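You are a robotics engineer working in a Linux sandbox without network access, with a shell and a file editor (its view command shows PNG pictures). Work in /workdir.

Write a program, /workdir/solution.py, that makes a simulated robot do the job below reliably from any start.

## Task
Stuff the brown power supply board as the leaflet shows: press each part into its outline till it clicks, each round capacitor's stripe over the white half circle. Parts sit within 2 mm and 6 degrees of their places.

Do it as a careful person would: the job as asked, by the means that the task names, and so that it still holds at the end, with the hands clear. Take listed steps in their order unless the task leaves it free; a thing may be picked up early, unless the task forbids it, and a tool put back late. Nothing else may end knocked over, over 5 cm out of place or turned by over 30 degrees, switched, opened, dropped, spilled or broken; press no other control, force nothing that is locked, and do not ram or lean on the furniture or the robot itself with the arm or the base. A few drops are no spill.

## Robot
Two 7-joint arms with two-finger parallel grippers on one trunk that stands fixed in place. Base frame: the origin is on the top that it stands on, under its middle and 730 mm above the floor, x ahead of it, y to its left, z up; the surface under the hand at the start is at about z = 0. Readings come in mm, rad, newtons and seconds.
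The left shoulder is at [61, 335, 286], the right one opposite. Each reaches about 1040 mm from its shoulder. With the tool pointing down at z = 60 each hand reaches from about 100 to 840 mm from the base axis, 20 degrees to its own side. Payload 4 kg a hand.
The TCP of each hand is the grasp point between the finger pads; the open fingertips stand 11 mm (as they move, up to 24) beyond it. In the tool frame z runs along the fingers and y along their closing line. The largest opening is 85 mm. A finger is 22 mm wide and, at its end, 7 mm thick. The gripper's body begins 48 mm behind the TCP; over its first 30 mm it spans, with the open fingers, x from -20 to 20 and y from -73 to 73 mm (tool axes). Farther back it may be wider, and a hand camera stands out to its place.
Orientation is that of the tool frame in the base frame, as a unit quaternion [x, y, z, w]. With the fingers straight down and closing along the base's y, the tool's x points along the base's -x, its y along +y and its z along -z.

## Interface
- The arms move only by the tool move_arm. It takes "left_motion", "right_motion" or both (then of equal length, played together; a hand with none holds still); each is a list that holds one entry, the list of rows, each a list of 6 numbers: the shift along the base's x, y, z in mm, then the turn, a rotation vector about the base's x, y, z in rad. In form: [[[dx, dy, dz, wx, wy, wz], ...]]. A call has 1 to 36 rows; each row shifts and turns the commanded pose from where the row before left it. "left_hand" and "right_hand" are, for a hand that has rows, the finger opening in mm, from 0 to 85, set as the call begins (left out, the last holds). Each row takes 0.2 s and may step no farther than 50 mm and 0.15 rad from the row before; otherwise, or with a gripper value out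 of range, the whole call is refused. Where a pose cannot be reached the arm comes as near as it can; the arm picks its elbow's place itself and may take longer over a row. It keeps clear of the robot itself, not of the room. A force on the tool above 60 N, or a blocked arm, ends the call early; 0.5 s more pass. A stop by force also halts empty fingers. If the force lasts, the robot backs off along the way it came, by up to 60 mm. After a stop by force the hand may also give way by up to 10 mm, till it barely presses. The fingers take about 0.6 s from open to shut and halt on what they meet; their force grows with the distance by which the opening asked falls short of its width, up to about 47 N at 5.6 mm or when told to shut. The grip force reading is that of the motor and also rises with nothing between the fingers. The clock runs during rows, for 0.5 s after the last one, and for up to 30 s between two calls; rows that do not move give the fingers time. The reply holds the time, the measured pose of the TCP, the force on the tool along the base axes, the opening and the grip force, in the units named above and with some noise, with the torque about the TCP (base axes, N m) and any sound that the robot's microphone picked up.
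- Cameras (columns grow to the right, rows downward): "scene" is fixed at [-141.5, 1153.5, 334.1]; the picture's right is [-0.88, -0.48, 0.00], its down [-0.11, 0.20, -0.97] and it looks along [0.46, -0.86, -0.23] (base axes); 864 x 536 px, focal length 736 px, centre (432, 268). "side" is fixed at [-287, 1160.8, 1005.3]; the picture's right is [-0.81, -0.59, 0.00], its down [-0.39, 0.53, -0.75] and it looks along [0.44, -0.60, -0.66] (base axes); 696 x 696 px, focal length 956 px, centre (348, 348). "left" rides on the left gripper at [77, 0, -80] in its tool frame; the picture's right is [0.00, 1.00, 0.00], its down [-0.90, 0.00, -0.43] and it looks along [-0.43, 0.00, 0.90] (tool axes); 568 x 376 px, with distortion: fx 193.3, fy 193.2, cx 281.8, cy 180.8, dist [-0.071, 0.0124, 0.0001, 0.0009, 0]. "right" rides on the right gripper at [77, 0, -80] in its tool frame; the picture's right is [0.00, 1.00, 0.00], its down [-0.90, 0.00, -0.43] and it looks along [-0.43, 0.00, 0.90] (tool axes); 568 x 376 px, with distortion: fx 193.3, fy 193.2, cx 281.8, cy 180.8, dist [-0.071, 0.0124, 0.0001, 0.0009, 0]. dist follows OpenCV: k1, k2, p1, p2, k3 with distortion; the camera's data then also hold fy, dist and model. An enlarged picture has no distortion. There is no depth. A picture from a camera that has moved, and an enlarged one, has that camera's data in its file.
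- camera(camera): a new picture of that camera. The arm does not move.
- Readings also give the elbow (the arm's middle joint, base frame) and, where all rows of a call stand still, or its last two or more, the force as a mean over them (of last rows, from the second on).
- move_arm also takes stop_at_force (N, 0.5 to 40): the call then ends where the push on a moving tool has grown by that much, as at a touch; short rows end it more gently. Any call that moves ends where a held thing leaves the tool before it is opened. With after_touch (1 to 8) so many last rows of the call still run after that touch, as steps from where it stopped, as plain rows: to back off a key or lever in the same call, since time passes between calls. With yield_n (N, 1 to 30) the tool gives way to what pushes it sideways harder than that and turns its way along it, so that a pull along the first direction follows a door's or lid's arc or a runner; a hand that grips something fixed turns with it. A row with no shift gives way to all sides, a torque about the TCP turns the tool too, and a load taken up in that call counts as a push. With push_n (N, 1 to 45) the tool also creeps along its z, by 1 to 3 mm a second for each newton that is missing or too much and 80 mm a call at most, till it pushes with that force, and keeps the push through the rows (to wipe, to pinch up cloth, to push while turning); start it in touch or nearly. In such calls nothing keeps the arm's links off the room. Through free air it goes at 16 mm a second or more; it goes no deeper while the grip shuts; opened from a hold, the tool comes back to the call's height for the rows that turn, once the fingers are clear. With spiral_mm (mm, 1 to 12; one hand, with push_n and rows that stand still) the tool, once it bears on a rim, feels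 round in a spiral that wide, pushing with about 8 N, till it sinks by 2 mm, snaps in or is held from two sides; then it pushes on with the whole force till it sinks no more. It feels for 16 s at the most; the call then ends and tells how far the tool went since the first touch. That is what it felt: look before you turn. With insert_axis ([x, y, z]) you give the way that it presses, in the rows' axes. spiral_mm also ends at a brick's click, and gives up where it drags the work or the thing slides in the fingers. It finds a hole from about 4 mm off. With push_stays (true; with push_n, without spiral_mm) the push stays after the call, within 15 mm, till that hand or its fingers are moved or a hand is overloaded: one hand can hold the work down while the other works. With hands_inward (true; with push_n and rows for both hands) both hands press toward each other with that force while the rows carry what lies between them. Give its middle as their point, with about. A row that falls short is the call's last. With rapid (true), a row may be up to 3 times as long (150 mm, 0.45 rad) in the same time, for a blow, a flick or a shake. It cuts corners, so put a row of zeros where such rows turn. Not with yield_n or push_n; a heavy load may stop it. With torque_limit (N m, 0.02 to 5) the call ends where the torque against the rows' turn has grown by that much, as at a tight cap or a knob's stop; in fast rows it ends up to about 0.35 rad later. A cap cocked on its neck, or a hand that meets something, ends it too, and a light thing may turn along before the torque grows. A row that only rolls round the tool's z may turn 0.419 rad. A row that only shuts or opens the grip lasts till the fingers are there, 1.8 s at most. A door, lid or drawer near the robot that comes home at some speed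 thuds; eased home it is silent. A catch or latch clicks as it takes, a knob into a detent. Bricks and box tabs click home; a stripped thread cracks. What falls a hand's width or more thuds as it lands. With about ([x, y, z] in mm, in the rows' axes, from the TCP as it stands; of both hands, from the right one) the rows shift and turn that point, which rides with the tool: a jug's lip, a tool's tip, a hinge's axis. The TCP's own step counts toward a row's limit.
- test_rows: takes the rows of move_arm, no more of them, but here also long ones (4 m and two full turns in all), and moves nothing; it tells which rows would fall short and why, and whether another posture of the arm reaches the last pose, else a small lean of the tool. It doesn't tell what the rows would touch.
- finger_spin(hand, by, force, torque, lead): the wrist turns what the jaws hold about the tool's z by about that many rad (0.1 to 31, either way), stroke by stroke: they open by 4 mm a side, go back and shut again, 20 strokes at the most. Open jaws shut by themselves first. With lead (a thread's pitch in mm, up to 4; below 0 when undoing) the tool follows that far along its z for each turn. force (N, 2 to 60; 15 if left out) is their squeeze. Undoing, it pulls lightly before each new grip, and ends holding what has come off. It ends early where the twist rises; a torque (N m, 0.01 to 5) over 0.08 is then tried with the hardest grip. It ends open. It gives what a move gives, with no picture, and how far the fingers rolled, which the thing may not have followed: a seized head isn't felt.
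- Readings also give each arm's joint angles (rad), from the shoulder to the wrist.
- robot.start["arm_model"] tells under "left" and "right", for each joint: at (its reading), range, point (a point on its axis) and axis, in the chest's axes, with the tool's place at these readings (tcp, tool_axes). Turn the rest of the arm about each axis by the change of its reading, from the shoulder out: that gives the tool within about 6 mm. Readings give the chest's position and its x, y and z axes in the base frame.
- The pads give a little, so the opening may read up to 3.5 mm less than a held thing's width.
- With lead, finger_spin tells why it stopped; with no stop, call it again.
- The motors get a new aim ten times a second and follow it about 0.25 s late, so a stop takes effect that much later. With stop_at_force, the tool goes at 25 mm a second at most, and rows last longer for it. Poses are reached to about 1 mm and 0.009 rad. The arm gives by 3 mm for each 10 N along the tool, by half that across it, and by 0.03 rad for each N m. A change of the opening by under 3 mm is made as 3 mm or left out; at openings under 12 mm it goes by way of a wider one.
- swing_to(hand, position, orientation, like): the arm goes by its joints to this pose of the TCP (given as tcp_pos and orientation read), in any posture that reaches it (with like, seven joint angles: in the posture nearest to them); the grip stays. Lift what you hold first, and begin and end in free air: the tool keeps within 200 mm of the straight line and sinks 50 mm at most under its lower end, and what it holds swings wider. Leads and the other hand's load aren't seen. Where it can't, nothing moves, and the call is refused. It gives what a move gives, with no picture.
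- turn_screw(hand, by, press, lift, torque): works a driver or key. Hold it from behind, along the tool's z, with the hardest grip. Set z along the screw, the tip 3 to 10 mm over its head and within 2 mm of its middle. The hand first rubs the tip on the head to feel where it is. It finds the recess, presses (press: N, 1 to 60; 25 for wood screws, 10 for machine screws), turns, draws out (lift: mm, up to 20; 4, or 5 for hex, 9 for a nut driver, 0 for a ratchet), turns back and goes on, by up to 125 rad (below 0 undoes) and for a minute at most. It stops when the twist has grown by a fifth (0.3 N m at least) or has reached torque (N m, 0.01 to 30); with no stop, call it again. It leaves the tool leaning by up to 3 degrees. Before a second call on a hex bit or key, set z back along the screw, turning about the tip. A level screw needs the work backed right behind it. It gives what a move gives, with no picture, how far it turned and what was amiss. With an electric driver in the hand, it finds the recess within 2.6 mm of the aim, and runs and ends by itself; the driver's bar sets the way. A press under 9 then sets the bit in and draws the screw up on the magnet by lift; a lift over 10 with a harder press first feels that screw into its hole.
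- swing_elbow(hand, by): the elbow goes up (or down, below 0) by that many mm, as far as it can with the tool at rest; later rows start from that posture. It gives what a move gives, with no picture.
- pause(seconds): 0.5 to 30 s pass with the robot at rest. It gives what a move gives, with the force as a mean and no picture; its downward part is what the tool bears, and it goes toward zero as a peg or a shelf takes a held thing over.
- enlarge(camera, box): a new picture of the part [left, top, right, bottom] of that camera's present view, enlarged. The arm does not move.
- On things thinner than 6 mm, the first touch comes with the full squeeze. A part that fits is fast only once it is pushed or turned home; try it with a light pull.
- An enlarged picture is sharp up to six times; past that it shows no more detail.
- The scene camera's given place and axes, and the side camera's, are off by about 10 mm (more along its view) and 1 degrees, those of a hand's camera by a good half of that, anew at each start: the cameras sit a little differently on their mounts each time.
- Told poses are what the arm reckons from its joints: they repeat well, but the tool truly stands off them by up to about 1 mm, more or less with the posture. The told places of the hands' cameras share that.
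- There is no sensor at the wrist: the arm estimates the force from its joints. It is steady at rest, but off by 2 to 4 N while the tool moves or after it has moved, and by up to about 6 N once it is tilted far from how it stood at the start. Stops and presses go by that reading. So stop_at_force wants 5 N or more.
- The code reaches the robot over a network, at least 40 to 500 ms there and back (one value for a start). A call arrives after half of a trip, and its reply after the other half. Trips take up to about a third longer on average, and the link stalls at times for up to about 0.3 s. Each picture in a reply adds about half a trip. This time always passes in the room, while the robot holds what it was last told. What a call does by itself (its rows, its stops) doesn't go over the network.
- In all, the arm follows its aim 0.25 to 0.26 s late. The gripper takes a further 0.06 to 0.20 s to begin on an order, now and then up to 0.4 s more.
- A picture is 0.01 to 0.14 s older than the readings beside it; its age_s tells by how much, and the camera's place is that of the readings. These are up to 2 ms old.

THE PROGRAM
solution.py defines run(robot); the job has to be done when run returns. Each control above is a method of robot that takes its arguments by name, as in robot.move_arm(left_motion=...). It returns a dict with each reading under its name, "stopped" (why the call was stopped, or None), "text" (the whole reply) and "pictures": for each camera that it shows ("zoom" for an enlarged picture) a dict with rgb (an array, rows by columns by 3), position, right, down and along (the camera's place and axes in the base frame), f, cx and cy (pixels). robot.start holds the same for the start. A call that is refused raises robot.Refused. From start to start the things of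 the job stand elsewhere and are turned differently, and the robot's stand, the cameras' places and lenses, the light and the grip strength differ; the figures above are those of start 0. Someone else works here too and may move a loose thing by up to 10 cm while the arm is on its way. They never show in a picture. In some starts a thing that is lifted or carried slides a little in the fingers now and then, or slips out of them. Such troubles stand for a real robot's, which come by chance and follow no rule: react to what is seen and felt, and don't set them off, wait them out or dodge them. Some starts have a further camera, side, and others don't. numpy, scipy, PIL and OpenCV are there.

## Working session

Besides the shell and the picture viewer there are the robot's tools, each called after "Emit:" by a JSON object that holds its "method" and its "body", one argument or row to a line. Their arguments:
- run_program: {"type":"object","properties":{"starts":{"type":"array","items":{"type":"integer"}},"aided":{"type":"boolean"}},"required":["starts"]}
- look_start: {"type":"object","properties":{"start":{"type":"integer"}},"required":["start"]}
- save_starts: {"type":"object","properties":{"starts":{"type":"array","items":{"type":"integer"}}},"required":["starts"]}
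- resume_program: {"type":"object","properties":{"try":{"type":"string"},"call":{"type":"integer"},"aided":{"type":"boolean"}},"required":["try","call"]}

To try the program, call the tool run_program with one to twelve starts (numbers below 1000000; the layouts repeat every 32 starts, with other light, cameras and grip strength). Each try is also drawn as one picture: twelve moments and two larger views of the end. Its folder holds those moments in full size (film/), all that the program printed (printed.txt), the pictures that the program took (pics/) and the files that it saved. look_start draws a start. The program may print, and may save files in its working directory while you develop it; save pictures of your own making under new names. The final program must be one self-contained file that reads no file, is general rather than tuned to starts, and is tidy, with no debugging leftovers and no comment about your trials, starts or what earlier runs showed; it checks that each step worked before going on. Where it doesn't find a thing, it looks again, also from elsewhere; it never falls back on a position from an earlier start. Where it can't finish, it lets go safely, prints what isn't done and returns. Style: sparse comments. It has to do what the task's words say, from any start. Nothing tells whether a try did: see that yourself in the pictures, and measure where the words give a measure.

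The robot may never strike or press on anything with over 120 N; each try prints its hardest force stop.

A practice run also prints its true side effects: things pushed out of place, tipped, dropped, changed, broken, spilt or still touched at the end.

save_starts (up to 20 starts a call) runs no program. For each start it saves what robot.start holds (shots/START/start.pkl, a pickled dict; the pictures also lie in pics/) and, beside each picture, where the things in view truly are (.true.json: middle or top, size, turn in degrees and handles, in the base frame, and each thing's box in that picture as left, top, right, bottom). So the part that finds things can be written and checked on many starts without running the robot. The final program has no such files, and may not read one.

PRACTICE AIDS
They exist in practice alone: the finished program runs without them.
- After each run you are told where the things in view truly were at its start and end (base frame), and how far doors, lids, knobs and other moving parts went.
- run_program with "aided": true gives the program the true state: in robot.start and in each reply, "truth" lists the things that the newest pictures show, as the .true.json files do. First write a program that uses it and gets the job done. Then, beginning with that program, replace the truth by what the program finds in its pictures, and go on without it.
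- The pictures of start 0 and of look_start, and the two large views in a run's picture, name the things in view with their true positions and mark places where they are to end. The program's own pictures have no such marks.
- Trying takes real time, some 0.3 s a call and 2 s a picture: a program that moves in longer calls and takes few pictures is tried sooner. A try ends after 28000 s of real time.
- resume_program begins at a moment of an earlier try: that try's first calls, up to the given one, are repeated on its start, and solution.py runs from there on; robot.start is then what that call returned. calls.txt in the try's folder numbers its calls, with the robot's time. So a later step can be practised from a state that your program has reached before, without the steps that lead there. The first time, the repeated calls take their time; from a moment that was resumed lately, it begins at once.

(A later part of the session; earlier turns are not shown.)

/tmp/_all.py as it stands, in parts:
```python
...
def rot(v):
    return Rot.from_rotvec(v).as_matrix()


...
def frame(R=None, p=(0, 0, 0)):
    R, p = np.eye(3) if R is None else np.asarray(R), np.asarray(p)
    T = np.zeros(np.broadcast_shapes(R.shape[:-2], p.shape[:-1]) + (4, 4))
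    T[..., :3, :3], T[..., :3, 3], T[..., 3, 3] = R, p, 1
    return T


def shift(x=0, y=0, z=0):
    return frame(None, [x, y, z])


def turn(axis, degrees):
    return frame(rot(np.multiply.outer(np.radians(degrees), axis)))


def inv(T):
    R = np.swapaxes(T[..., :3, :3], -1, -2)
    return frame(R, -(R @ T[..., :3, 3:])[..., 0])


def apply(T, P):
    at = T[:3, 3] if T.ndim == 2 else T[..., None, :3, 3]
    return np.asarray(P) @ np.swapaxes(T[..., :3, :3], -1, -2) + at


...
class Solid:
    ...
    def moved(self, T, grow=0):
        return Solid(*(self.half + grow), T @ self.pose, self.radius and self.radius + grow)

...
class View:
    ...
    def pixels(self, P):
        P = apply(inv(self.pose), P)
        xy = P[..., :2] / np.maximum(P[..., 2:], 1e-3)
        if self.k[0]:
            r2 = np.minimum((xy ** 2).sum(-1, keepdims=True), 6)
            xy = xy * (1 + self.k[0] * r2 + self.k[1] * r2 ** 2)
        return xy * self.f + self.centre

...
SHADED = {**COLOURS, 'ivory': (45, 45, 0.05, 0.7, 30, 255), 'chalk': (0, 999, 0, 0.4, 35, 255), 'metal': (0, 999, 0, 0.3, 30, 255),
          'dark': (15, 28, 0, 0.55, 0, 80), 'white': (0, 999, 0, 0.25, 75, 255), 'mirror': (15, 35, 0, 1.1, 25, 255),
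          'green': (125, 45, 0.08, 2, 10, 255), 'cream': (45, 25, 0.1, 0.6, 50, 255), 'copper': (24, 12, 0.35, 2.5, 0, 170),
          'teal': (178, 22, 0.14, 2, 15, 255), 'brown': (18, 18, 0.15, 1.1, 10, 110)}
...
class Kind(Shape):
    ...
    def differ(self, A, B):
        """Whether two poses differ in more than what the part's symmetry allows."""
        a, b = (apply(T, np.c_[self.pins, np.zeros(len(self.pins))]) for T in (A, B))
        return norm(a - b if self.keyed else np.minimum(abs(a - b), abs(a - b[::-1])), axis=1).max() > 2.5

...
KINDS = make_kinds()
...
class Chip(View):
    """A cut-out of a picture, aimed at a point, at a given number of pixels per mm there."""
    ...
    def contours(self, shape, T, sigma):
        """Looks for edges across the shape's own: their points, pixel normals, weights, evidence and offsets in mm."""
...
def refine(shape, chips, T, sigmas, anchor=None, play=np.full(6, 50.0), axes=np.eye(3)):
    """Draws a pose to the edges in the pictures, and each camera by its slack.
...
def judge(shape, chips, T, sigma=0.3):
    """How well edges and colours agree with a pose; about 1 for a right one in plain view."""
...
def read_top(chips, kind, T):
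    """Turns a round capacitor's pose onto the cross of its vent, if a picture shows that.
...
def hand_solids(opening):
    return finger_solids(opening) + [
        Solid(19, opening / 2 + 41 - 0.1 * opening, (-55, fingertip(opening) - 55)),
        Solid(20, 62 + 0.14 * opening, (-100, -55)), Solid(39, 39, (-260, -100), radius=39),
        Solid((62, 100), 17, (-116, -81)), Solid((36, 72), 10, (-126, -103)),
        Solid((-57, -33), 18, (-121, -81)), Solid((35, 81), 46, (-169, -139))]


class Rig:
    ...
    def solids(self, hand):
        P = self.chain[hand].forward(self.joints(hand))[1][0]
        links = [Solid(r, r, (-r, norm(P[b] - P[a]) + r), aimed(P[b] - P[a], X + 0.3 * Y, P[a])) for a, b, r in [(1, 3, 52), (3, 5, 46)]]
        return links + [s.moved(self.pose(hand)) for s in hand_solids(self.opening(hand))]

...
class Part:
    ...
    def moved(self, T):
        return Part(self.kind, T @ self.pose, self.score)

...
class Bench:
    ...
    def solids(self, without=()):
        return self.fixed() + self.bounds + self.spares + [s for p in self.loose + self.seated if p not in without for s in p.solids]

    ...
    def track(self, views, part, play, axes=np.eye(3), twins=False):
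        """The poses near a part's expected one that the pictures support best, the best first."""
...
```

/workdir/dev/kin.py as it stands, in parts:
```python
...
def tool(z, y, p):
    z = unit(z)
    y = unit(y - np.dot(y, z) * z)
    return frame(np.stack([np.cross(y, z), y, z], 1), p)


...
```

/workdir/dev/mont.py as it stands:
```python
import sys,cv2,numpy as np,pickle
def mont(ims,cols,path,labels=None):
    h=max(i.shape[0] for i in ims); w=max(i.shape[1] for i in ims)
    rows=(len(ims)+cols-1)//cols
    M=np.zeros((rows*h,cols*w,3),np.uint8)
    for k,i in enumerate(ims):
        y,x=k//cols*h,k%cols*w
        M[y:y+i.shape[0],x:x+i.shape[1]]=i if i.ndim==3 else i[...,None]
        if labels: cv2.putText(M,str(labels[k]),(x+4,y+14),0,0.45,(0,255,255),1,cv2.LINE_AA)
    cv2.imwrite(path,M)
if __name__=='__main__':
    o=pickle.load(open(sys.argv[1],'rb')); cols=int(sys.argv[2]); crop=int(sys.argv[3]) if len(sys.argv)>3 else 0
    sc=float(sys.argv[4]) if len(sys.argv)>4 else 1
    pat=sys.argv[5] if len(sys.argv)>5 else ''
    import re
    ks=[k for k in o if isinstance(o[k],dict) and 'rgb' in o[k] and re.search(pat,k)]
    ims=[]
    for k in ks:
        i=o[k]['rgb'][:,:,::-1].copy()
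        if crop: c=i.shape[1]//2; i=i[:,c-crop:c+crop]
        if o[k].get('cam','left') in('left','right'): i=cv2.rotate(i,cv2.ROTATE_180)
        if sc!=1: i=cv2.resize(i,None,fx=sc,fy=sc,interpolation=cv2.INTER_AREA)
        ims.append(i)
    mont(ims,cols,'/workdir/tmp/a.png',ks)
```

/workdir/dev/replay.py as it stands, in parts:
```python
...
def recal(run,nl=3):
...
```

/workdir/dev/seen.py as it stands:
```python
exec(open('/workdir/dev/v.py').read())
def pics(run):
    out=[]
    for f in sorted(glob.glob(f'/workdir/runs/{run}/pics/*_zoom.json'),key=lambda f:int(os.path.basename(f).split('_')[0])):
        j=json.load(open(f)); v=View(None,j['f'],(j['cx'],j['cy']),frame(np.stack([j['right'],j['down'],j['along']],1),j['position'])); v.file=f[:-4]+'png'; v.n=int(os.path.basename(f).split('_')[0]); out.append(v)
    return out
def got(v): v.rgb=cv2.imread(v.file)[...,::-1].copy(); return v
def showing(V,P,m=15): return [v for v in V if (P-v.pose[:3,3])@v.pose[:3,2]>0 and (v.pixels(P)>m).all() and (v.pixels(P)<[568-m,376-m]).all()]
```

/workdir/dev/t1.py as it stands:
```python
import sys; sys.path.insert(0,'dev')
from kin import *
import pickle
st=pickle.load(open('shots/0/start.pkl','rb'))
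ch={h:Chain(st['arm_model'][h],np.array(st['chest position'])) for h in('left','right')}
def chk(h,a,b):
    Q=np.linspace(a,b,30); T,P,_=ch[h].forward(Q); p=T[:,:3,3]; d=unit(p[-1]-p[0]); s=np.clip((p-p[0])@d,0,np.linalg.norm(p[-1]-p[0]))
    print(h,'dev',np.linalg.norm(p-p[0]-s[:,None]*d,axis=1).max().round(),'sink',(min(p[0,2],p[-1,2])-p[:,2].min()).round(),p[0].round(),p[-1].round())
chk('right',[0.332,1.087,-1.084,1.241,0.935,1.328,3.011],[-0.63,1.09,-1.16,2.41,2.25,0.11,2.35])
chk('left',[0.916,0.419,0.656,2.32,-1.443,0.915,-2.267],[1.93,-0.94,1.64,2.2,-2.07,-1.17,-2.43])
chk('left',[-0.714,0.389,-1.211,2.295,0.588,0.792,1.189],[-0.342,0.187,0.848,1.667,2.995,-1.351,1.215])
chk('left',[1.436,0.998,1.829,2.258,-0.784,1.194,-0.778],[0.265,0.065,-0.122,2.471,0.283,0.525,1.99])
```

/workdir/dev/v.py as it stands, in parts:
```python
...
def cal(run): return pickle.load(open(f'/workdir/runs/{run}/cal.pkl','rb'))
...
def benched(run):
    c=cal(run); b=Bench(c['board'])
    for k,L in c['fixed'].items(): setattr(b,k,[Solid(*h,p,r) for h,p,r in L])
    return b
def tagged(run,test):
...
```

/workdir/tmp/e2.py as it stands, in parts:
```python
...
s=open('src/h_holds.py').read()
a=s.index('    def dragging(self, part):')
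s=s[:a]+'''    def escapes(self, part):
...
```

View /workdir/tmp/a.png

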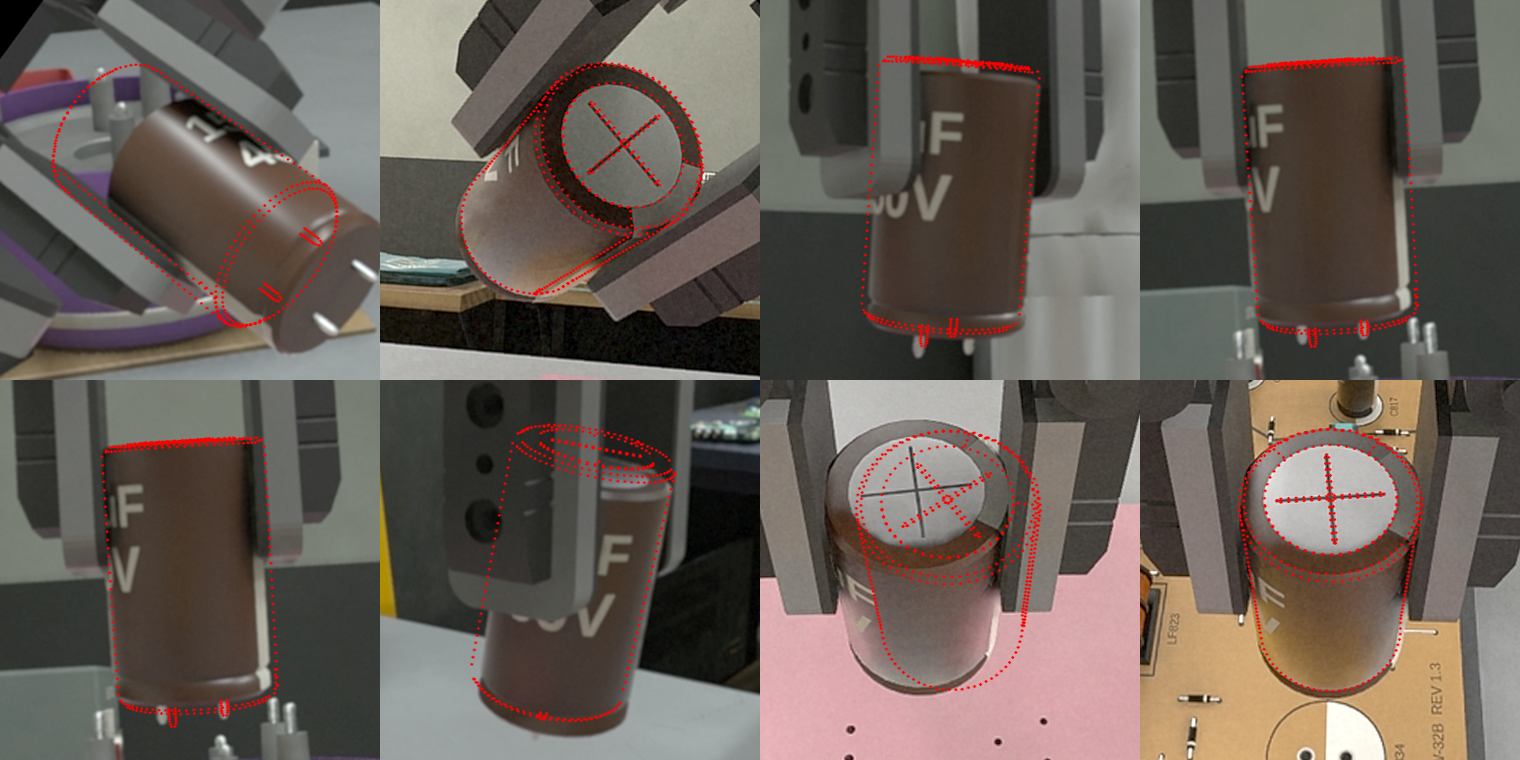

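```bash
cd /workdir && sed -n 1,257p src/h_holds.py; sed -n 286,310p src/h_holds.py
```

```text
# Choosing how to hold a part

COARSE, FINE = (np.vstack([s.points(step * (1 + i)) for i, s in enumerate(finger_solids(0)[:4:2])]) - fingertip(0) * Z
                for step in (11, 2.5))
FLIPS = turn(Z, [0, 180])


class Hold:
    """The pose of a tool in the frame of a part, the part's width there, and the gap beside each finger as it comes."""

    def __init__(self, pose, width, cost, gap=4.0, **more):
        self.pose, self.width, self.cost, self.gap, self.opening = pose, width, cost, gap, width + 2 * gap
        self.__dict__.update(more)

    def gaps(self, solids, part_pose=np.eye(4)):
        """How far the fingers and the rest of the hand keep from some solids."""
        body = np.vstack([s.points(8 if i < 4 else 16) for i, s in enumerate(hand_solids(self.opening)[4:])])
        return [clearance(solids, apply(part_pose @ self.pose, P), 12).min() for P in (finger_cloud(FINE, self.width, self.gap), body)]


def finger_cloud(points, width, gap):
    width = np.asarray(width)[..., None, None]
    P = points + Y * (width / 2 + gap * (points[:, 1:2] > 3)) + Z * fingertip(width)
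    return np.concatenate([P, P * [1, -1, 1]], -2)


def lowest_tip(T):
    """The middle of the lowest part of the shut fingertips, for some poses of the tool."""
    tips = apply(T, grid([-11, 11], [-7, 7], [fingertip(0)]))
    low = tips[..., 2:] < tips[..., 2:].min(-2, keepdims=True) + 1
    return (tips * low).sum(-2) / low.sum(-2)


def risk(gap, usual):
    return np.where(gap > 0.35 * usual, (usual / np.clip(gap, 0.1, 3 * usual)) ** 2, np.inf)


def holds(kind, R, sway=99):
    """The holds with the tool turned by R: their poses, widths, costs for how little the pads bear on, and where they bear."""
    hull = kind.hull @ R
    low, high = hull.min(0), hull.max(0)
    tips = np.c_[kind.pins, np.full(len(kind.pins), 0.3 - PIN)] @ R * [1, 0, 1]
    cells = np.vstack([grid(np.arange(low[0] + 0.4, high[0]), [0], np.arange(low[2] + 0.4, high[2])), tips])
    enter, leave = np.array([piece.span(cells @ R.T, R[:, 1]) for piece in kind.pieces]).transpose(1, 0, 2)
    sides = np.array([np.where(leave > enter, side, -99).max(0) for side in (leave, -enter)], 'f4')
    cells, sides = cells[sides[0] > -99][:, ::2].astype('f4'), sides[:, sides[0] > -99]
    sway = int(min(sway, (high[0] - low[0]) / 2 + 7))
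    spots = grid(kind.middle @ R[:, 0] + np.arange(-sway, sway + 1), np.arange(low[2] + 3, min(high[2] + 3, low[2] + 34))).astype('f4')
    bite = np.minimum(11 - np.abs(cells[:, 0] - spots[:, :1]), spots[:, 1:] - cells[:, 1])
    faces, middles, spreads, bites = [], [], [], []
    for side in sides:
        faces.append(np.where(bite > -1, side, -99).max(1))
        touch = ((bite > 1) & (side > faces[-1][:, None] - 0.35)).astype('f4')
        bites.append((touch * bite).max(1))
        touch /= touch.sum(1, keepdims=True) + 1e-6
        middles.append(touch @ cells)
        spreads.append(np.sqrt(np.maximum(touch @ (cells ** 2).sum(1) - (middles[-1] ** 2).sum(1), 0)))
    askew = np.maximum(norm(middles[0] - middles[1], axis=1) - np.ptp(spreads, axis=0), 0)
    cost = (3 / np.clip(np.min(bites, 0), 0.1, 10)) ** 2 + (1.6 / (np.mean(spreads, 0) + 0.3)) ** 2 + np.minimum(askew / 2.5, 1.7) ** 2
    good = (cost < 8) & (faces[0] + faces[1] > 6.5)
    width, centre = (faces[0] + faces[1])[good], (faces[0] - faces[1])[good] / 2
    poses = frame(R, np.c_[spots[good, 0], centre, spots[good, 1] - fingertip(width)] @ R.T)
    return poses, width, cost[good], np.insert(np.mean(middles, 0)[good], 1, centre, 1) @ R.T


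def pick_turns(part):
    """Turns of the tool in the frame of a lying part, each with a cost; the dear ones grip it askew."""
    kind, down = part.kind, -part.pose[2, :3]
    closings = [(X, 0), (Y, 0), (Z, 2)]
    if kind.round:
        level = unit(np.cross(Z, down + 1e-6 * Y))
        closings = [(turn(Z, a)[:3, :3] @ level, 0) for a in range(0, 180, 15)] + closings[2:]
    closings += [(c @ part.pose[:3, :3], 5) for c in slant(range(0, 180, 12), 90)]
    found = []
    for closing, cost in closings:
        square = [a for a in np.r_[np.eye(3), -np.eye(3)] if abs(a @ closing) < 1e-3 and a @ down > 0.57]
        steep = turn(closing, [0, 15, -15, 30, -30, 45, -45])[:, :3, :3] @ unit(down - closing * (down @ closing))
        for way in square + [a for a in steep if a @ down > 0.57 and all(a @ b < 0.995 for b in square)]:
            found.append((cost + 3 * (1 - way @ down) + 0.15 * (np.abs(way).max() < 0.999), aimed(way, closing)[:3, :3]))
    return sorted(found, key=lambda f: f[0])


class Planner:
    def __init__(self, rig, bench):
        self.rig, self.bench = rig, bench

    def entries(self, hand, goals, way=None, backs=(70, 100, 135), beyond=3, ease=0):
        """For each goal of the tool, a posture to come from along the tool or another way, and its cost.
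        With ease, the arm may come nearer to its limits than a plan may."""
        rig, goals = self.rig, np.reshape(goals, (-1, 1, 4, 4))
        way = goals[..., :3, 2] if way is None else way
        Q, cost = rig.postures(hand, frame(None, -np.array(backs)[:, None] * way) @ goals, travel=0.2)
        Q, cost = Q.reshape(len(goals), -1, 7), cost.reshape(len(goals), -1) + np.arange(len(backs))
        Q, cost = Q[np.arange(len(Q)), cost.argmin(1)], cost.min(1)
        some = np.isfinite(cost)
        if some.any():
            ends, ok = rig.chain[hand].solve((frame(None, beyond * way) @ goals)[some], Q[some], 0.08 - ease / 3, 12)
            ok &= (np.abs(ends - Q[some]).max(1) < 0.9 + ease) & (ends[:, 3] > 0.5 - ease) & (rig.gaps(hand, ends, at_work=True) > 5)
            cost[some] += np.where(ok, 8 * np.maximum(0.8 - ends[:, 3], 0), np.inf)
        return Q, cost

    def last_holds(self, kind, seat):
        """Holds from above with which a hand can press a part home, the cheapest first. Near its base an arm has to lean the tool."""
        around = [s for p in self.bench.seated for s in p.solids] + [self.bench.fixture[0].moved(shift(z=1.5))]
        leans, found = np.array([0, 9, -9, 17, -17, 25, -25]), []
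        turns = (turn(Z, range(0, 360, 30 if kind.round else 90)) @ turn(X, 180))[:, None] @ turn(Y, leans)
        for hand in HANDS:
            efforts = self.entries(hand, seat @ shift(z=kind.high[2] / 2) @ turns @ shift(z=-23), -Z, (100, 140), 14)[1]
            for options, costs in zip(turns, 0.06 * efforts.reshape(len(turns), -1) + (leans / 22) ** 2):
                if np.isinf(costs.min()):
                    continue
                poses, widths, cost, bearing = holds(kind, options[costs.argmin(), :3, :3], sway=7)
                gap = clearance(around, apply(seat @ poses, finger_cloud(COARSE, widths, 2.5)), 12).min(1)
                cost = cost + costs.min() + risk(gap, 2.2) + (norm(bearing[:, :2] - kind.middle[:2], axis=1) / 4) ** 2
                cost = cost + (((kind.middle - poses[:, :3, 3]) * poses[:, :3, 0]).sum(1) / 14) ** 2
                height = (poses[:, :3, 3] * poses[:, :3, 2]).sum(1) + fingertip(widths)
                height = height / poses[:, 2, 2]
                best = {round(height[i]): i for i in np.argsort(-cost) if np.isfinite(cost[i])}
                found += [Hold(flip @ poses[i], widths[i], cost[i], hand=hand, seat=seat @ flip, height=height[i])
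                          for i in best.values() for flip in FLIPS[:2 - kind.keyed]]
        return sorted(found, key=lambda h: h.cost)

    def takings(self, first, lasts):
        """The best of the last holds that keep clear of the giving hand's hold, each with its cost and the postures to meet in."""
        giver = [s.moved(first.pose) for opening in (first.width, first.width + 9) for s in hand_solids(opening)]
        lasts, found = [h for h in lasts if h.hand != first.hand], []
        if lasts:
            poses, widths, cost = (np.array([getattr(h, key) for h in lasts]) for key in ('pose', 'width', 'cost'))
            cost = cost + risk(clearance(giver[:6], apply(poses, finger_cloud(COARSE, widths, 4)), 12).min(1), 1.0)
            for i in np.argsort(cost)[:min(12, np.isfinite(cost).sum())]:
                fingers, body = lasts[i].gaps(giver)
                found.append((lasts[i].cost + risk(fingers, 1.0) + risk(body, 4), lasts[i]))
        return sorted([f for f in found if np.isfinite(f[0])], key=lambda f: f[0])

    def meeting(self, first, last):
        """Where one hand can offer a part to the other one: the giver's posture, or None."""
        rig, side = self.rig, 1 if last.hand == 'right' else -1
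        ways = slant(side * np.array([50, 90, 130]), [25, 45, 65, 90])
        turns = (aimed(ways, X + 0.1 * Z)[:, None] @ turn(Z, range(0, 360, 20)) @ frame(last.pose[:3, :3].T)).reshape(-1, 4, 4)
        giving, taking = turns[:, :3, :3] @ first.pose[:3, 2], turns[:, :3, :3] @ last.pose[:3, 2]
        cost = 2 * norm(unit(taking - giving) - side * Y, axis=1) + 2 * np.maximum(giving[:, 2] + 0.5, 0)
        turns, cost = turns[np.argsort(cost)[:30]], np.sort(cost)[:30]
        for place in [self.bench.clearing + 165 * Z, (320, -10, 165), (340, 0, 240), (400, -60, 300)]:
            poses = shift(*place) @ turns
            giver, giving = rig.postures(first.hand, poses @ first.pose, margin=18, travel=0.2)
            taker, taking = self.entries(last.hand, poses @ last.pose, backs=(75,))
            for i in np.argsort(cost + giving + taking)[:6]:
                if np.isfinite(giving[i] + taking[i]) and rig.gaps(last.hand, taker[i], giver[i])[0] > 3:
                    return giver[i]
        return None

    def way_out(self, part, hold):
        """A direction in which a gripped part comes free, and its cost."""
        around = self.bench.solids([part])
        P = apply(part.pose, np.vstack([part.kind.faces[::3, :3], apply(hold.pose, finger_cloud(COARSE, hold.width, 0))]))
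        ways = np.r_[[Z, -(part.pose @ hold.pose)[:3, 2]], -slant(range(0, 360, 30), [25, 55, 85])]
        legs = np.array([(3, 0), (7, 0), (12, 0), (18, 0), (25, 0), (25, 8), (25, 18), (25, 30)])
        before = np.minimum(clearance(around, P, 3), 1.0)
        moved = P + (legs[:, :1] * ways[:, None] + legs[:, 1:] * Z)[:, :, None]
        scrape = np.maximum(before - clearance(around, moved, 3), 0).max((1, 2))
        cost = np.maximum(scrape - 0.5, 0) + 0.5 * (1 - ways[:, 2])
        return ways[cost.argmin()], cost.min()

    def slides(self, part, hold):
        """Shifts of a gripped part along an edge of the board, either way as far as it and the hand seem to run free."""
        around, P = self.bench.solids([part]), apply(part.pose, part.kind.faces[::3, :3])
        before = np.minimum(clearance(around, P, 3), 1.0)

        def free(by):
            return (before - clearance(around, P + by, 3)).max() < 1.5 and min(hold.gaps(around, shift(*by) @ part.pose)) > -0.5

        def run(way):
            return list(takewhile(free, np.outer(np.arange(1, 11) * 12.5, way)))[1::2]

        outward = [edge * np.sign(edge @ (part.middle - self.bench.board[:3, 3])) for edge in self.bench.plane[:3, :2].T]
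        return max((run(edge) + run(-edge) for edge in outward), key=len)

    def picks(self, part, lasts, R, base):
        """The most promising picks with one turn of the tool."""
        bench, found = self.bench, []
        poses, widths, cost, _ = holds(part.kind, R)
        above = apply(part.pose @ poses, finger_cloud(COARSE[COARSE[:, 2] > -1], widths, 2))[..., 2].min(1) > 0.5
        poses, widths, cost = poses[above], widths[above], cost[above]
        around, gaps = bench.solids([part]) + [bench.table.moved(shift(z=-1))], np.array([4.5, 2.5, 1.3])
        room = np.array([risk(clearance(around, apply(part.pose @ poses, finger_cloud(COARSE, widths, g)), 5).min(1), 1.4) for g in gaps])
        choice = (room + (1.3 / gaps[:, None]) ** 2).argmin(0)
        room = room[choice, np.arange(len(poses))]
        cost = cost + base + room + (1.3 / gaps[choice]) ** 2
        if not np.isfinite(cost).any():
            return found
        top = apply(poses, finger_cloud(COARSE[COARSE[:, 2] > -15], widths, 0))[..., 2].max(1)
        for hand in HANDS:
            onward = {'move': 0 * top + 3.5 + 3 * part.moves}
            if base < 2:
                onward['give'] = np.min([h.cost + risk(h.height - top, 1.0) for h in lasts if h.hand != hand] + [top + np.inf], 0)
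            for flip, effort in zip(FLIPS, self.entries(hand, part.pose @ poses[cost.argmin()] @ FLIPS)[1]):
                for aim, more in onward.items():
                    total = cost + more + 0.06 * effort
                    best = np.argsort(total)[:np.isfinite(total).sum()]
                    best = best[np.sort(np.unique(top[best].round(), return_index=True)[1])][:3]
                    found += [Hold(poses[i] @ flip, widths[i], total[i], gaps[choice[i]], hand=hand, aim=aim, room=room[i], onward=more[i])
                              for i in best]
        return found

    def complete(self, part, pick, lasts, limit):
        """Checks a pick closely and adds what that shows to its cost, as long as this keeps under a limit."""
        goal = part.pose @ pick.pose
        fingers, body = pick.gaps(self.bench.solids([part]) + [self.bench.table.moved(shift(z=-1))], part.pose)
        pick.cost += risk(fingers, 1.4) - pick.room + risk(body, 3)
        pick.cost += sum(4 for hand, T in part.tried if hand == pick.hand and max(apart(T, goal)) < 12)
        if pick.cost < limit:
            (pick.entry,), (effort,) = self.entries(pick.hand, goal)
            pick.out, scrape = self.way_out(part, pick)
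            pick.cost += scrape + 0.01 * effort
        if pick.cost < limit and pick.aim == 'give':
            rest, pick.cost = pick.cost - pick.onward, np.inf
            for cost, last in self.takings(pick, lasts)[:4]:
                if rest + cost < limit and self.meeting(pick, last) is not None:
                    pick.cost = rest + cost
                    break

    def plan(self, part, lasts):
        """The best way to pick a part up: to seat it, to give it to the other hand or to move it. None if there is none."""
        best, limit, turns = None, 40, pick_turns(part)
        found = [Hold(h.pose, h.width, h.cost, gap, hand=h.hand, aim='seat', room=-(1.3 / gap) ** 2, seat=h.seat)
                 for h in lasts if part.pose[2, :3] @ h.pose[:3, 2] < -0.7 for gap in (4.5, 2.5)]
        for low, high, enough in [(0, 0.1, 3.2), (0.1, 4.9, 8), (4.9, 99, 99)]:
            found += [p for base, R in turns if low <= base + 1e-6 < high for p in self.picks(part, lasts, R, base)]
            for pick in sorted(found, key=lambda p: p.cost)[:250]:
                if pick.cost < limit:
                    self.complete(part, pick, lasts, limit)
                if pick.cost < limit:
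                    best, limit = pick, pick.cost - 0.15
            found = []
            if best and best.cost < enough + 1.5 * (best.aim == 'move'):
                break
        return best

    def offer(self, first, lasts):
        for _, last in self.takings(first, lasts)[:6]:
            posture = self.meeting(first, last)
            if posture is not None:
                return posture
        raise Trouble('the other hand cannot take a part')

    def taking(self, first, lasts, part):
        """The best hold with which the other hand can take a part as it is offered, and the posture to come from."""
        rig, options = self.rig, []
        for cost, last in self.takings(first, lasts):
            (entry,), (effort,) = self.entries(last.hand, part.pose @ last.pose, backs=(75,))
            if np.isfinite(effort) and rig.gaps(last.hand, entry, rig.joints(first.hand))[0] > 0:
                away = max(apart(rig.pose(last.hand), part.pose @ last.pose @ shift(z=-75))) > 12
                options.append((cost + 0.03 * effort + 0.5 * away, last, entry))
        return min(options, key=lambda o: o[0])[1:] if options else (None, None)

        cost = 25 * cramped + np.maximum(scrape - 1, 0).cumsum(1) + np.abs(norm(shifts, axis=2) - 30) / 30
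        cost = cost - unit(shifts) @ unit(self.bench.clearing - part.middle) + RANDOM.uniform(0, part.moves, (len(shifts), 1))
        return shifts[np.arange(len(shifts)), cost.argmin(1)], cost.min(1)

    def dragging(self, part):
        """How shut fingers can drag a part toward free space: the hand, its pose on the part, the posture to come from, and the shift."""
        around, (shifts, costs) = self.bench.solids([part]), self.escapes(part)
        top, aside = np.r_[part.middle[:2], apply(part.pose, part.kind.hull)[:, 2].max()], grid(range(-12, 13, 6), range(-12, 13, 6), [0])
        turns = aimed(np.r_[[-Z], slant(range(0, 360, 45), [20, 35])], X)[:, None] @ turn(Z, range(0, 360, 30))
        turns, fingers = turns.reshape(-1, 4, 4), finger_cloud(COARSE, 0, 0)
        goals = (frame(None, top + aside)[:, None] @ frame(None, -lowest_tip(turns)) @ turns).reshape(-1, 4, 4)
        clouds = apply(goals, fingers)
        cost = risk(clearance(around, clouds, 8).min(1), 2) + 10 * (1 + goals[:, 2, 2]) + norm(aside, axis=1).repeat(len(turns)) / 6
        cost[part.solids[0].distance(clouds - 1.5 * Z).min(1) > -0.5] = np.inf
        some, ways = np.argsort(cost * RANDOM.uniform(1, 3, len(cost)))[:300], np.argsort(costs)[:8]
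        gaps = [np.min([clearance(around, clouds[some] + share * by, 3).min(1) for share in np.linspace(0.1, 1, 7)], 0) for by in shifts[ways]]
        cost, options = cost[some] + costs[ways, None] + 2 * (3 - np.array(gaps)), []
        for hand in HANDS:
            entries, effort = self.entries(hand, goals[some], -Z)
            way, best = np.unravel_index(np.argmin(cost + 0.1 * effort), cost.shape)
            options.append((cost[way, best] + 0.1 * effort[best], hand, goals[some[best]], entries[best], shifts[ways[way]]))
        cost, *best = min(options, key=lambda o: o[0])
        if np.isinf(cost):
            raise Trouble(f'a {part.kind.name} is out of reach')
        return best
```

```bash
cd /workdir && sed -i "s/'left'/'LL'/g; s/'right'/'left'/g; s/'LL'/'right'/g" tmp/t1.py && export OMP_NUM_THREADS=1 OPENBLAS_NUM_THREADS=1; python3 tmp/t1.py | tail -22
```

```text
('0.73', array([-4.9,  0.5, 42.9]), array([ 0.18, -0.  , -0.98]), 'stripe', np.float64(-173.0))
(1291,) lead 0.24
    1.33 [-2.8  0.6 44.3] [ 0.16 -0.01 -0.99] stripe -179.9
    1.09 [-3.2  0.7 44.4] [ 0.16 -0.01 -0.99] stripe 0.3
    0.93 [-2.9  0.4 44.3] [ 0.16  0.   -0.99] stripe 90.2
(1301,) lead 0.03
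    1.09 [-3.8  1.1 42.6] [ 0.16 -0.01 -0.99] stripe -172.9
    1.06 [-3.7  1.1 42.5] [ 0.16 -0.01 -0.99] stripe -82.6
    0.77 [-4.2  0.9 42.3] [ 0.18 -0.01 -0.98] stripe 6.7
(1301, 1306) lead 0.05
    1.08 [-5.3  0.2 43.2] [ 0.19 -0.   -0.98] stripe -83.0
    1.03 [-5.3  0.2 43.2] [ 0.19 -0.   -0.98] stripe -173.1
    0.80 [-5.   0.4 43.3] [ 0.19 -0.   -0.98] stripe 6.8
(1301, 1306, 1309) lead 0.02
    1.09 [-5.3  0.1 43.4] [ 0.19 -0.   -0.98] stripe -82.9
    1.07 [-5.4  0.2 43.3] [ 0.19 -0.   -0.98] stripe -173.2
    0.80 [-5.   0.3 43.4] [ 0.19 -0.   -0.98] stripe 6.9
(1301, 1306, 1309, 1314) lead 0.02
    0.97 [-5.3  0.  43.4] [ 0.19 -0.   -0.98] stripe -82.8
    0.95 [-5.4  0.1 43.3] [ 0.19 -0.   -0.98] stripe -173.0
    0.67 [-5.   0.3 43.4] [ 0.19 -0.   -0.98] stripe 6.9
in hand 1.08 [-4.1  0.3 43.6] [ 0.18 -0.01 -0.98] stripe -173.2 (np.float64(1.245447661679928), np.float64(0.5113149716224347))
```

View /workdir/tmp/a.png

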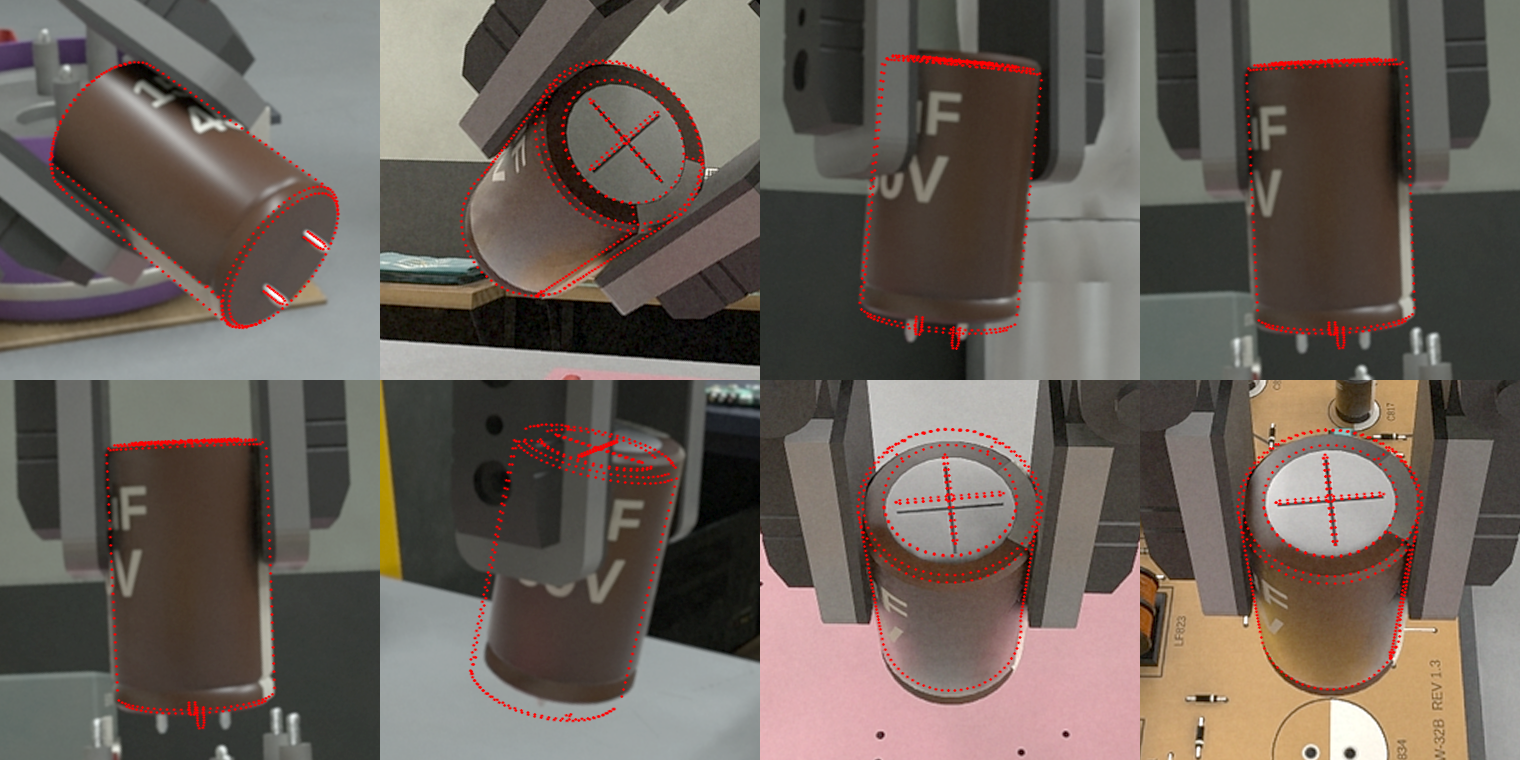

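```bash
cd /workdir && grep -H -A4 -E "TROUBLE.*(cannot be seated|do not find|not made out|do not meet|cannot take|did not get hold)" runs/0[3-4]*/log.txt | grep -E "TROUBLE|inspect revisit" | cut -c6-190 | head -70
```

```text
034_start39/log.txt:TROUBLE 2991 a part cannot be seated as it is held
034_start39/log.txt-inspect revisit ['brown'] [420.   169.63  24.15] brown score 0.14 lead 0.00 2 [420.19 169.38  22.39] [ 0.04 -0.01  1.  ] 3023
035_start16/log.txt:TROUBLE 2744 a part cannot be seated as it is held
035_start16/log.txt-inspect revisit ['sink'] [400.    69.94  16.  ] sink score 0.92 lead 0.38 3 [383.9   54.71   7.69] [ 0.   -1.   -0.01] 2792
035_start16/log.txt:TROUBLE 2881 a part cannot be seated as it is held
035_start16/log.txt-inspect revisit ['sink'] [260.    69.94  16.  ] sink score 0.92 lead 0.36 3 [246.72  56.59   7.71] [-0.   -1.   -0.01] 2930
035_start17/log.txt:TROUBLE 3496 a part cannot be seated as it is held
035_start17/log.txt-inspect revisit ['sink'] [400. -40.  16.] sink score 0.87 lead 0.33 3 [420.85 -45.42   7.58] [ 0. -1.  0.] 3544
035_start64/log.txt:TROUBLE 1394 a part cannot be seated as it is held
035_start64/log.txt-inspect revisit ['yellow'] [440.   69.9  10. ] yellow score 1.00 lead 0.13 3 [422.68  64.86   6.22] [ 0.    1.   -0.02] 1438
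035_start64/log.txt:TROUBLE 2866 a held part is not made out
035_start64/log.txt-inspect revisit ['large'] [440.    69.9   19.07] large score 0.94 lead 0.12 3 [442.48  69.17  19.09] [-0. -0.  1.] 2903
035_start71/log.txt:TROUBLE 3565 a part cannot be seated as it is held
035_start71/log.txt-inspect revisit ['sink'] [400.   170.42  16.  ] sink score 0.91 lead 0.35 3 [405.26 190.78   7.57] [-0. -1.  0.] 3603
036_start50/log.txt:TROUBLE 1290 the taking hand did not get hold
036_start50/log.txt-inspect revisit ['short'] [420.   109.78   5.  ] short score 1.02 lead 0.42 3 [420.06 110.11   5.08] [ 0.   -1.   -0.01] 1329
036_start50/log.txt:TROUBLE 2744 a held part is not made out
036_start50/log.txt-TROUBLE 2755 the right arm was stopped: stopped (right hand): the held thing left the tool; the commanded pose is now the measured one
036_start50/log.txt:TROUBLE 3493 a held part is not made out
036_start50/log.txt-TROUBLE 3503 the left arm was stopped: stopped (left hand): the held thing left the tool; the commanded pose is now the measured one
036_start52/log.txt:TROUBLE 1544 a part cannot be seated as it is held
036_start52/log.txt-inspect revisit ['yellow'] [440.    70.12  14.  ] yellow score 1.08 lead 0.10 3 [454.24  82.22   6.16] [-0.01  1.   -0.  ] 1585
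039_start77/log.txt:TROUBLE 1067 the taking hand did not get hold
039_start77/log.txt-inspect revisit ['short'] [ 500.   -140.64    5.  ] short score 0.98 lead 0.31 3 [ 501.2  -140.32    5.23] [-0.03  1.   -0.01] 1097
039_start84/log.txt:TROUBLE 3030 the other hand cannot take a part
039_start84/log.txt-TROUBLE 3036 the right hand does not get near: stopped in row 2 (right hand): the held thing left the tool; the commanded pose is now the measured one
039_start84/log.txt:TROUBLE 3357 a part cannot be seated as it is held
039_start84/log.txt-inspect revisit ['sink'] [400.    70.16  16.  ] sink score 0.90 lead 0.35 3 [420.43  65.61   7.61] [ 0. -1.  0.] 3392
045_start120/log.txt:TROUBLE 1168 a part cannot be seated as it is held
045_start120/log.txt-TROUBLE 1168 the right arm finds no free way
045_start120/log.txt-inspect revisit ['relay'] [300.   -40.     7.88] relay score 1.17 lead 0.05 4 [300.18 -41.11  11.99] [-0. -0.  1.] 1227
045_start120/log.txt:TROUBLE 1307 a part cannot be seated as it is held
045_start120/log.txt-inspect revisit ['relay'] [300.   -40.     7.88] relay score 1.25 lead 0.05 3 [300.23 -39.94  11.99] [ 0.   -0.01  1.  ] 1350
```

```bash
cd /workdir && cat > tmp/t3.py <<'E'
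exec(open('/workdir/dev/replay.py').read())
V,b,use=recal('046_start3201')
k=KINDS['brown']
def other(n,own):
    v=use(V[n],'left',40); v.solids+=[s.moved(own.tool) for s in hand_solids(24.5)]; v.slack=0.3; return v
own=use(V[1310],'right',24.5); own.slack=1.2
vs=[other(n,own) for n in (1301,1306,1309)]+[own]
T0=own.tool@frame(rot([0,-.19,0]),[-5.3,.1,43.4])@turn(X,180)
p=Part(k,T0); f=b.track(vs,p,(2.5,2.5,2.5,4,4,4),twins=True)
seen=[]
for p in f:
    if all(k.differ(p.pose,q.pose) for q in seen):
        seen.append(p); fine=[Chip(v,p.middle,k.reach+14,5.5,b.solids(),SHADED) for v in vs]
        T=refine(k,fine,p.pose,(.5,.35,.3,.25),p.pose,np.full(6,.01)); T1=inv(own.tool)@T
        print(round(np.degrees(np.arctan2(-T1[0,1],-T1[1,1]))),'%.2f'%p.score,'stripe %.2f'%read_top(fine,k,T)[1],[round(judge(k,[c],T),2) for c in fine])
        for c in fine:
            P,n,w,shown,ev,off=c.contours(k,T,.3); pin=apply(inv(T),P)[:,2]<-.2
            print('      pins w %.3f ev %.2f'%((w*shown)[pin].sum(),(w*shown*ev)[pin].sum()/((w*shown)[pin].sum()+1e-9)))
    if len(seen)>3: break
E
export OMP_NUM_THREADS=1 OPENBLAS_NUM_THREADS=1; python3 tmp/t3.py | tail -20
```

```text
-173 1.06 stripe 0.41 [np.float64(0.56), np.float64(1.2), np.float64(1.2), np.float64(0.87)]
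      pins w 0.113 ev 0.43
      pins w 0.117 ev 0.19
      pins w 0.117 ev 0.18
      pins w 0.000 ev 0.00
-83 1.05 stripe 0.14 [np.float64(0.66), np.float64(1.16), np.float64(1.17), np.float64(0.75)]
      pins w 0.114 ev 0.21
      pins w 0.121 ev 0.01
      pins w 0.121 ev 0.01
      pins w 0.000 ev 0.00
6 0.80 stripe 0.00 [np.float64(0.42), np.float64(0.89), np.float64(0.89), np.float64(0.75)]
      pins w 0.093 ev 0.40
      pins w 0.116 ev 0.17
      pins w 0.116 ev 0.17
      pins w 0.000 ev 0.00
-53 0.72 stripe 0.00 [np.float64(0.54), np.float64(0.95), np.float64(0.97), np.float64(-0.05)]
      pins w 0.169 ev 0.03
      pins w 0.219 ev 0.00
      pins w 0.219 ev 0.00
      pins w 0.098 ev 0.03
```

```bash
cd /workdir && python3 - <<'E'
import glob,re
for f in sorted(glob.glob('runs/0[3-4]*/log.txt')):
    L=open(f).read().splitlines(); cur=None; nm=0; gave=False
    for i,l in enumerate(L):
        if l.startswith('=='): cur=l.split("'")[1]; grips=0
        if l.startswith('grip'): grips+=1
        if l.startswith('TROUBLE') and ('left the tool' in l or 'slipped' in l) and cur in('brown','green','black') and grips>=2:
            nxt=[x for x in L[i:i+60] if x.startswith('inspect') and f"] {cur} score" in x and float(x.split('score ')[1][:5].split()[0])>0.5]
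            print(f[5:16],cur,L[i-1][:40],'->',nxt[0].split(f"] {cur} ")[1] if nxt else None)
E
```

```text
034_start39 black measure right 1 score 1.09 lead 0.25 [-0 -> score 1.03 lead 0.33 3 [355.88 204.64   6.32] [-1.    0.08 -0.01] 2170
035_start64 black measure right 1 score 1.10 lead 0.26 [-0 -> score 0.94 lead 0.39 3 [336.64 130.31   6.37] [ 1.    0.03 -0.01] 2084
035_start71 black measure right 1 score 0.96 lead 0.19 [-0 -> score 0.77 lead 0.21 3 [321.97 130.84   6.4 ] [-0.65 -0.76 -0.01] 2365
039_start74 green measure right 1 score 1.07 lead 0.51 [-0 -> score 0.97 lead 0.38 3 [350.98  18.09   8.14] [ 0.3  -0.95  0.01] 2094
039_start84 green measure right 1 score 1.13 lead 0.25 [-0 -> score 1.00 lead 0.25 3 [315.79 132.27   8.01] [ 1.   -0.08 -0.  ] 1743
045_start13 black load right score 0.99 [0.  0.2] [-0.02 - -> score 0.69 lead 0.01 4 [205.67 189.46  36.72] [ 0.76 -0.65 -0.01] 2857
```

```bash
cd /workdir && cat > tmp/t4.py <<'E'
exec(open('/workdir/dev/v.py').read())
from multiprocessing import Pool
def job(r):
    c=cal(r); b=benched(r); tiles=[v for v in tagged(r,lambda d:d['tag']=='survey' and d['f']>300)['survey']]
    for v in tiles: v.white=c['white'][v.hand]
    b.loose=[Part(KINDS[k],T,s) for k,T,s in c['loose']]; out=[]; L=list(b.loose)
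    def test(p):
        vs=[v for v in tiles if (np.abs(v.pixels(p.middle)-[284,188])<[244,148]).all()]
        return max([b.track([v],p,(.4,.4,.4,1,1,1))[0].score for v in vs]+[-9])
    for i,p in enumerate(L):
        t=time.process_time(); s=test(p); t=time.process_time()-t
        o=L[(i+7)%len(L)]; q=p.moved(shift(*(o.middle-p.middle)*[1,1,0])); b.loose=[x for x in L if x not in(o,p)]+[q]
        s2=test(q) if o.kind is not p.kind else -9
        q=p.moved(shift(8,6,0)); b.loose=[x for x in L if x is not p]+[q]; s3=test(q); b.loose=list(L)
        out.append((p.kind.label,s,s2,s3,t))
    return out
R=[os.path.basename(r) for r in glob.glob('runs/045_*')]
with Pool(6) as P: O=sum(P.map(job,R),[])
for k in KINDS:
    A=np.array([o[1:] for o in O if o[0]==k]); f=lambda a:np.percentile(a[a>-9],[0,10,50,90,100]).round(2)
    print(k,len(A),(A[:,0]==-9).sum(),f(A[:,0]),f(A[:,1]),f(A[:,2]),A[:,3].mean().round(2))
E
export OMP_NUM_THREADS=1 OPENBLAS_NUM_THREADS=1; nproc; time python3 tmp/t4.py
```

```text
1
relay 12 1 [0.64 0.68 0.94 1.1  1.12] [-0.89 -0.83 -0.82 -0.75 -0.68] [-0.48 -0.46 -0.37 -0.23 -0.19] 0.06
long 12 2 [0.69 0.75 0.89 0.94 1.  ] [-0.67 -0.66 -0.54 -0.27 -0.  ] [-0.33 -0.26 -0.04  0.13  0.28] 0.06
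short 12 0 [0.66 0.73 0.9  1.   1.04] [-0.78 -0.75 -0.4  -0.17  0.05] [0.04 0.09 0.25 0.32 0.38] 0.08
red 24 0 [0.61 0.63 0.77 0.93 1.01] [-0.74 -0.73 -0.67 -0.56 -0.53] [-0.48 -0.47 -0.31 -0.21 -0.15] 0.08
yellow 24 1 [-0.14  0.7   0.88  1.05  1.09] [-0.79 -0.74 -0.72 -0.67 -0.52] [-0.62 -0.35 -0.28 -0.04  0.21] 0.06
green 36 0 [0.44 0.59 0.84 0.97 1.25] [-0.94 -0.91 -0.8  -0.56  0.  ] [-0.7  -0.57 -0.36 -0.11  0.01] 0.1
black 24 0 [0.26 0.48 0.69 0.9  0.92] [-0.77 -0.73 -0.6  -0.41 -0.39] [-0.55 -0.43 -0.05  0.19  0.28] 0.08
choke 24 0 [0.54 0.67 0.85 0.96 0.99] [-0.82 -0.7  -0.55 -0.36 -0.11] [-0.43 -0.41 -0.28 -0.1   0.13] 0.09
large 12 0 [0.43 0.61 0.92 1.09 1.31] [-1.19 -1.14 -0.92 -0.68 -0.37] [-0.74 -0.58 -0.51 -0.31 -0.24] 0.14
teal 12 0 [0.61 0.72 0.91 1.   1.01] [-0.83 -0.69 -0.48 -0.27 -0.18] [-0.51 -0.42 -0.33 -0.23 -0.21] 0.11
brown 12 0 [0.7  0.87 1.02 1.15 1.18] [-0.97 -0.96 -0.84 -0.69 -0.43] [-0.5  -0.43 -0.32  0.08  0.16] 0.1
sink 24 0 [0.57 0.76 0.91 1.04 1.19] [-0.16 -0.09  0.01  0.07  0.1 ] [0.24 0.33 0.45 0.55 0.66] 0.14
real	0m35.832s
user	1m5.183s
sys	0m2.666s
```

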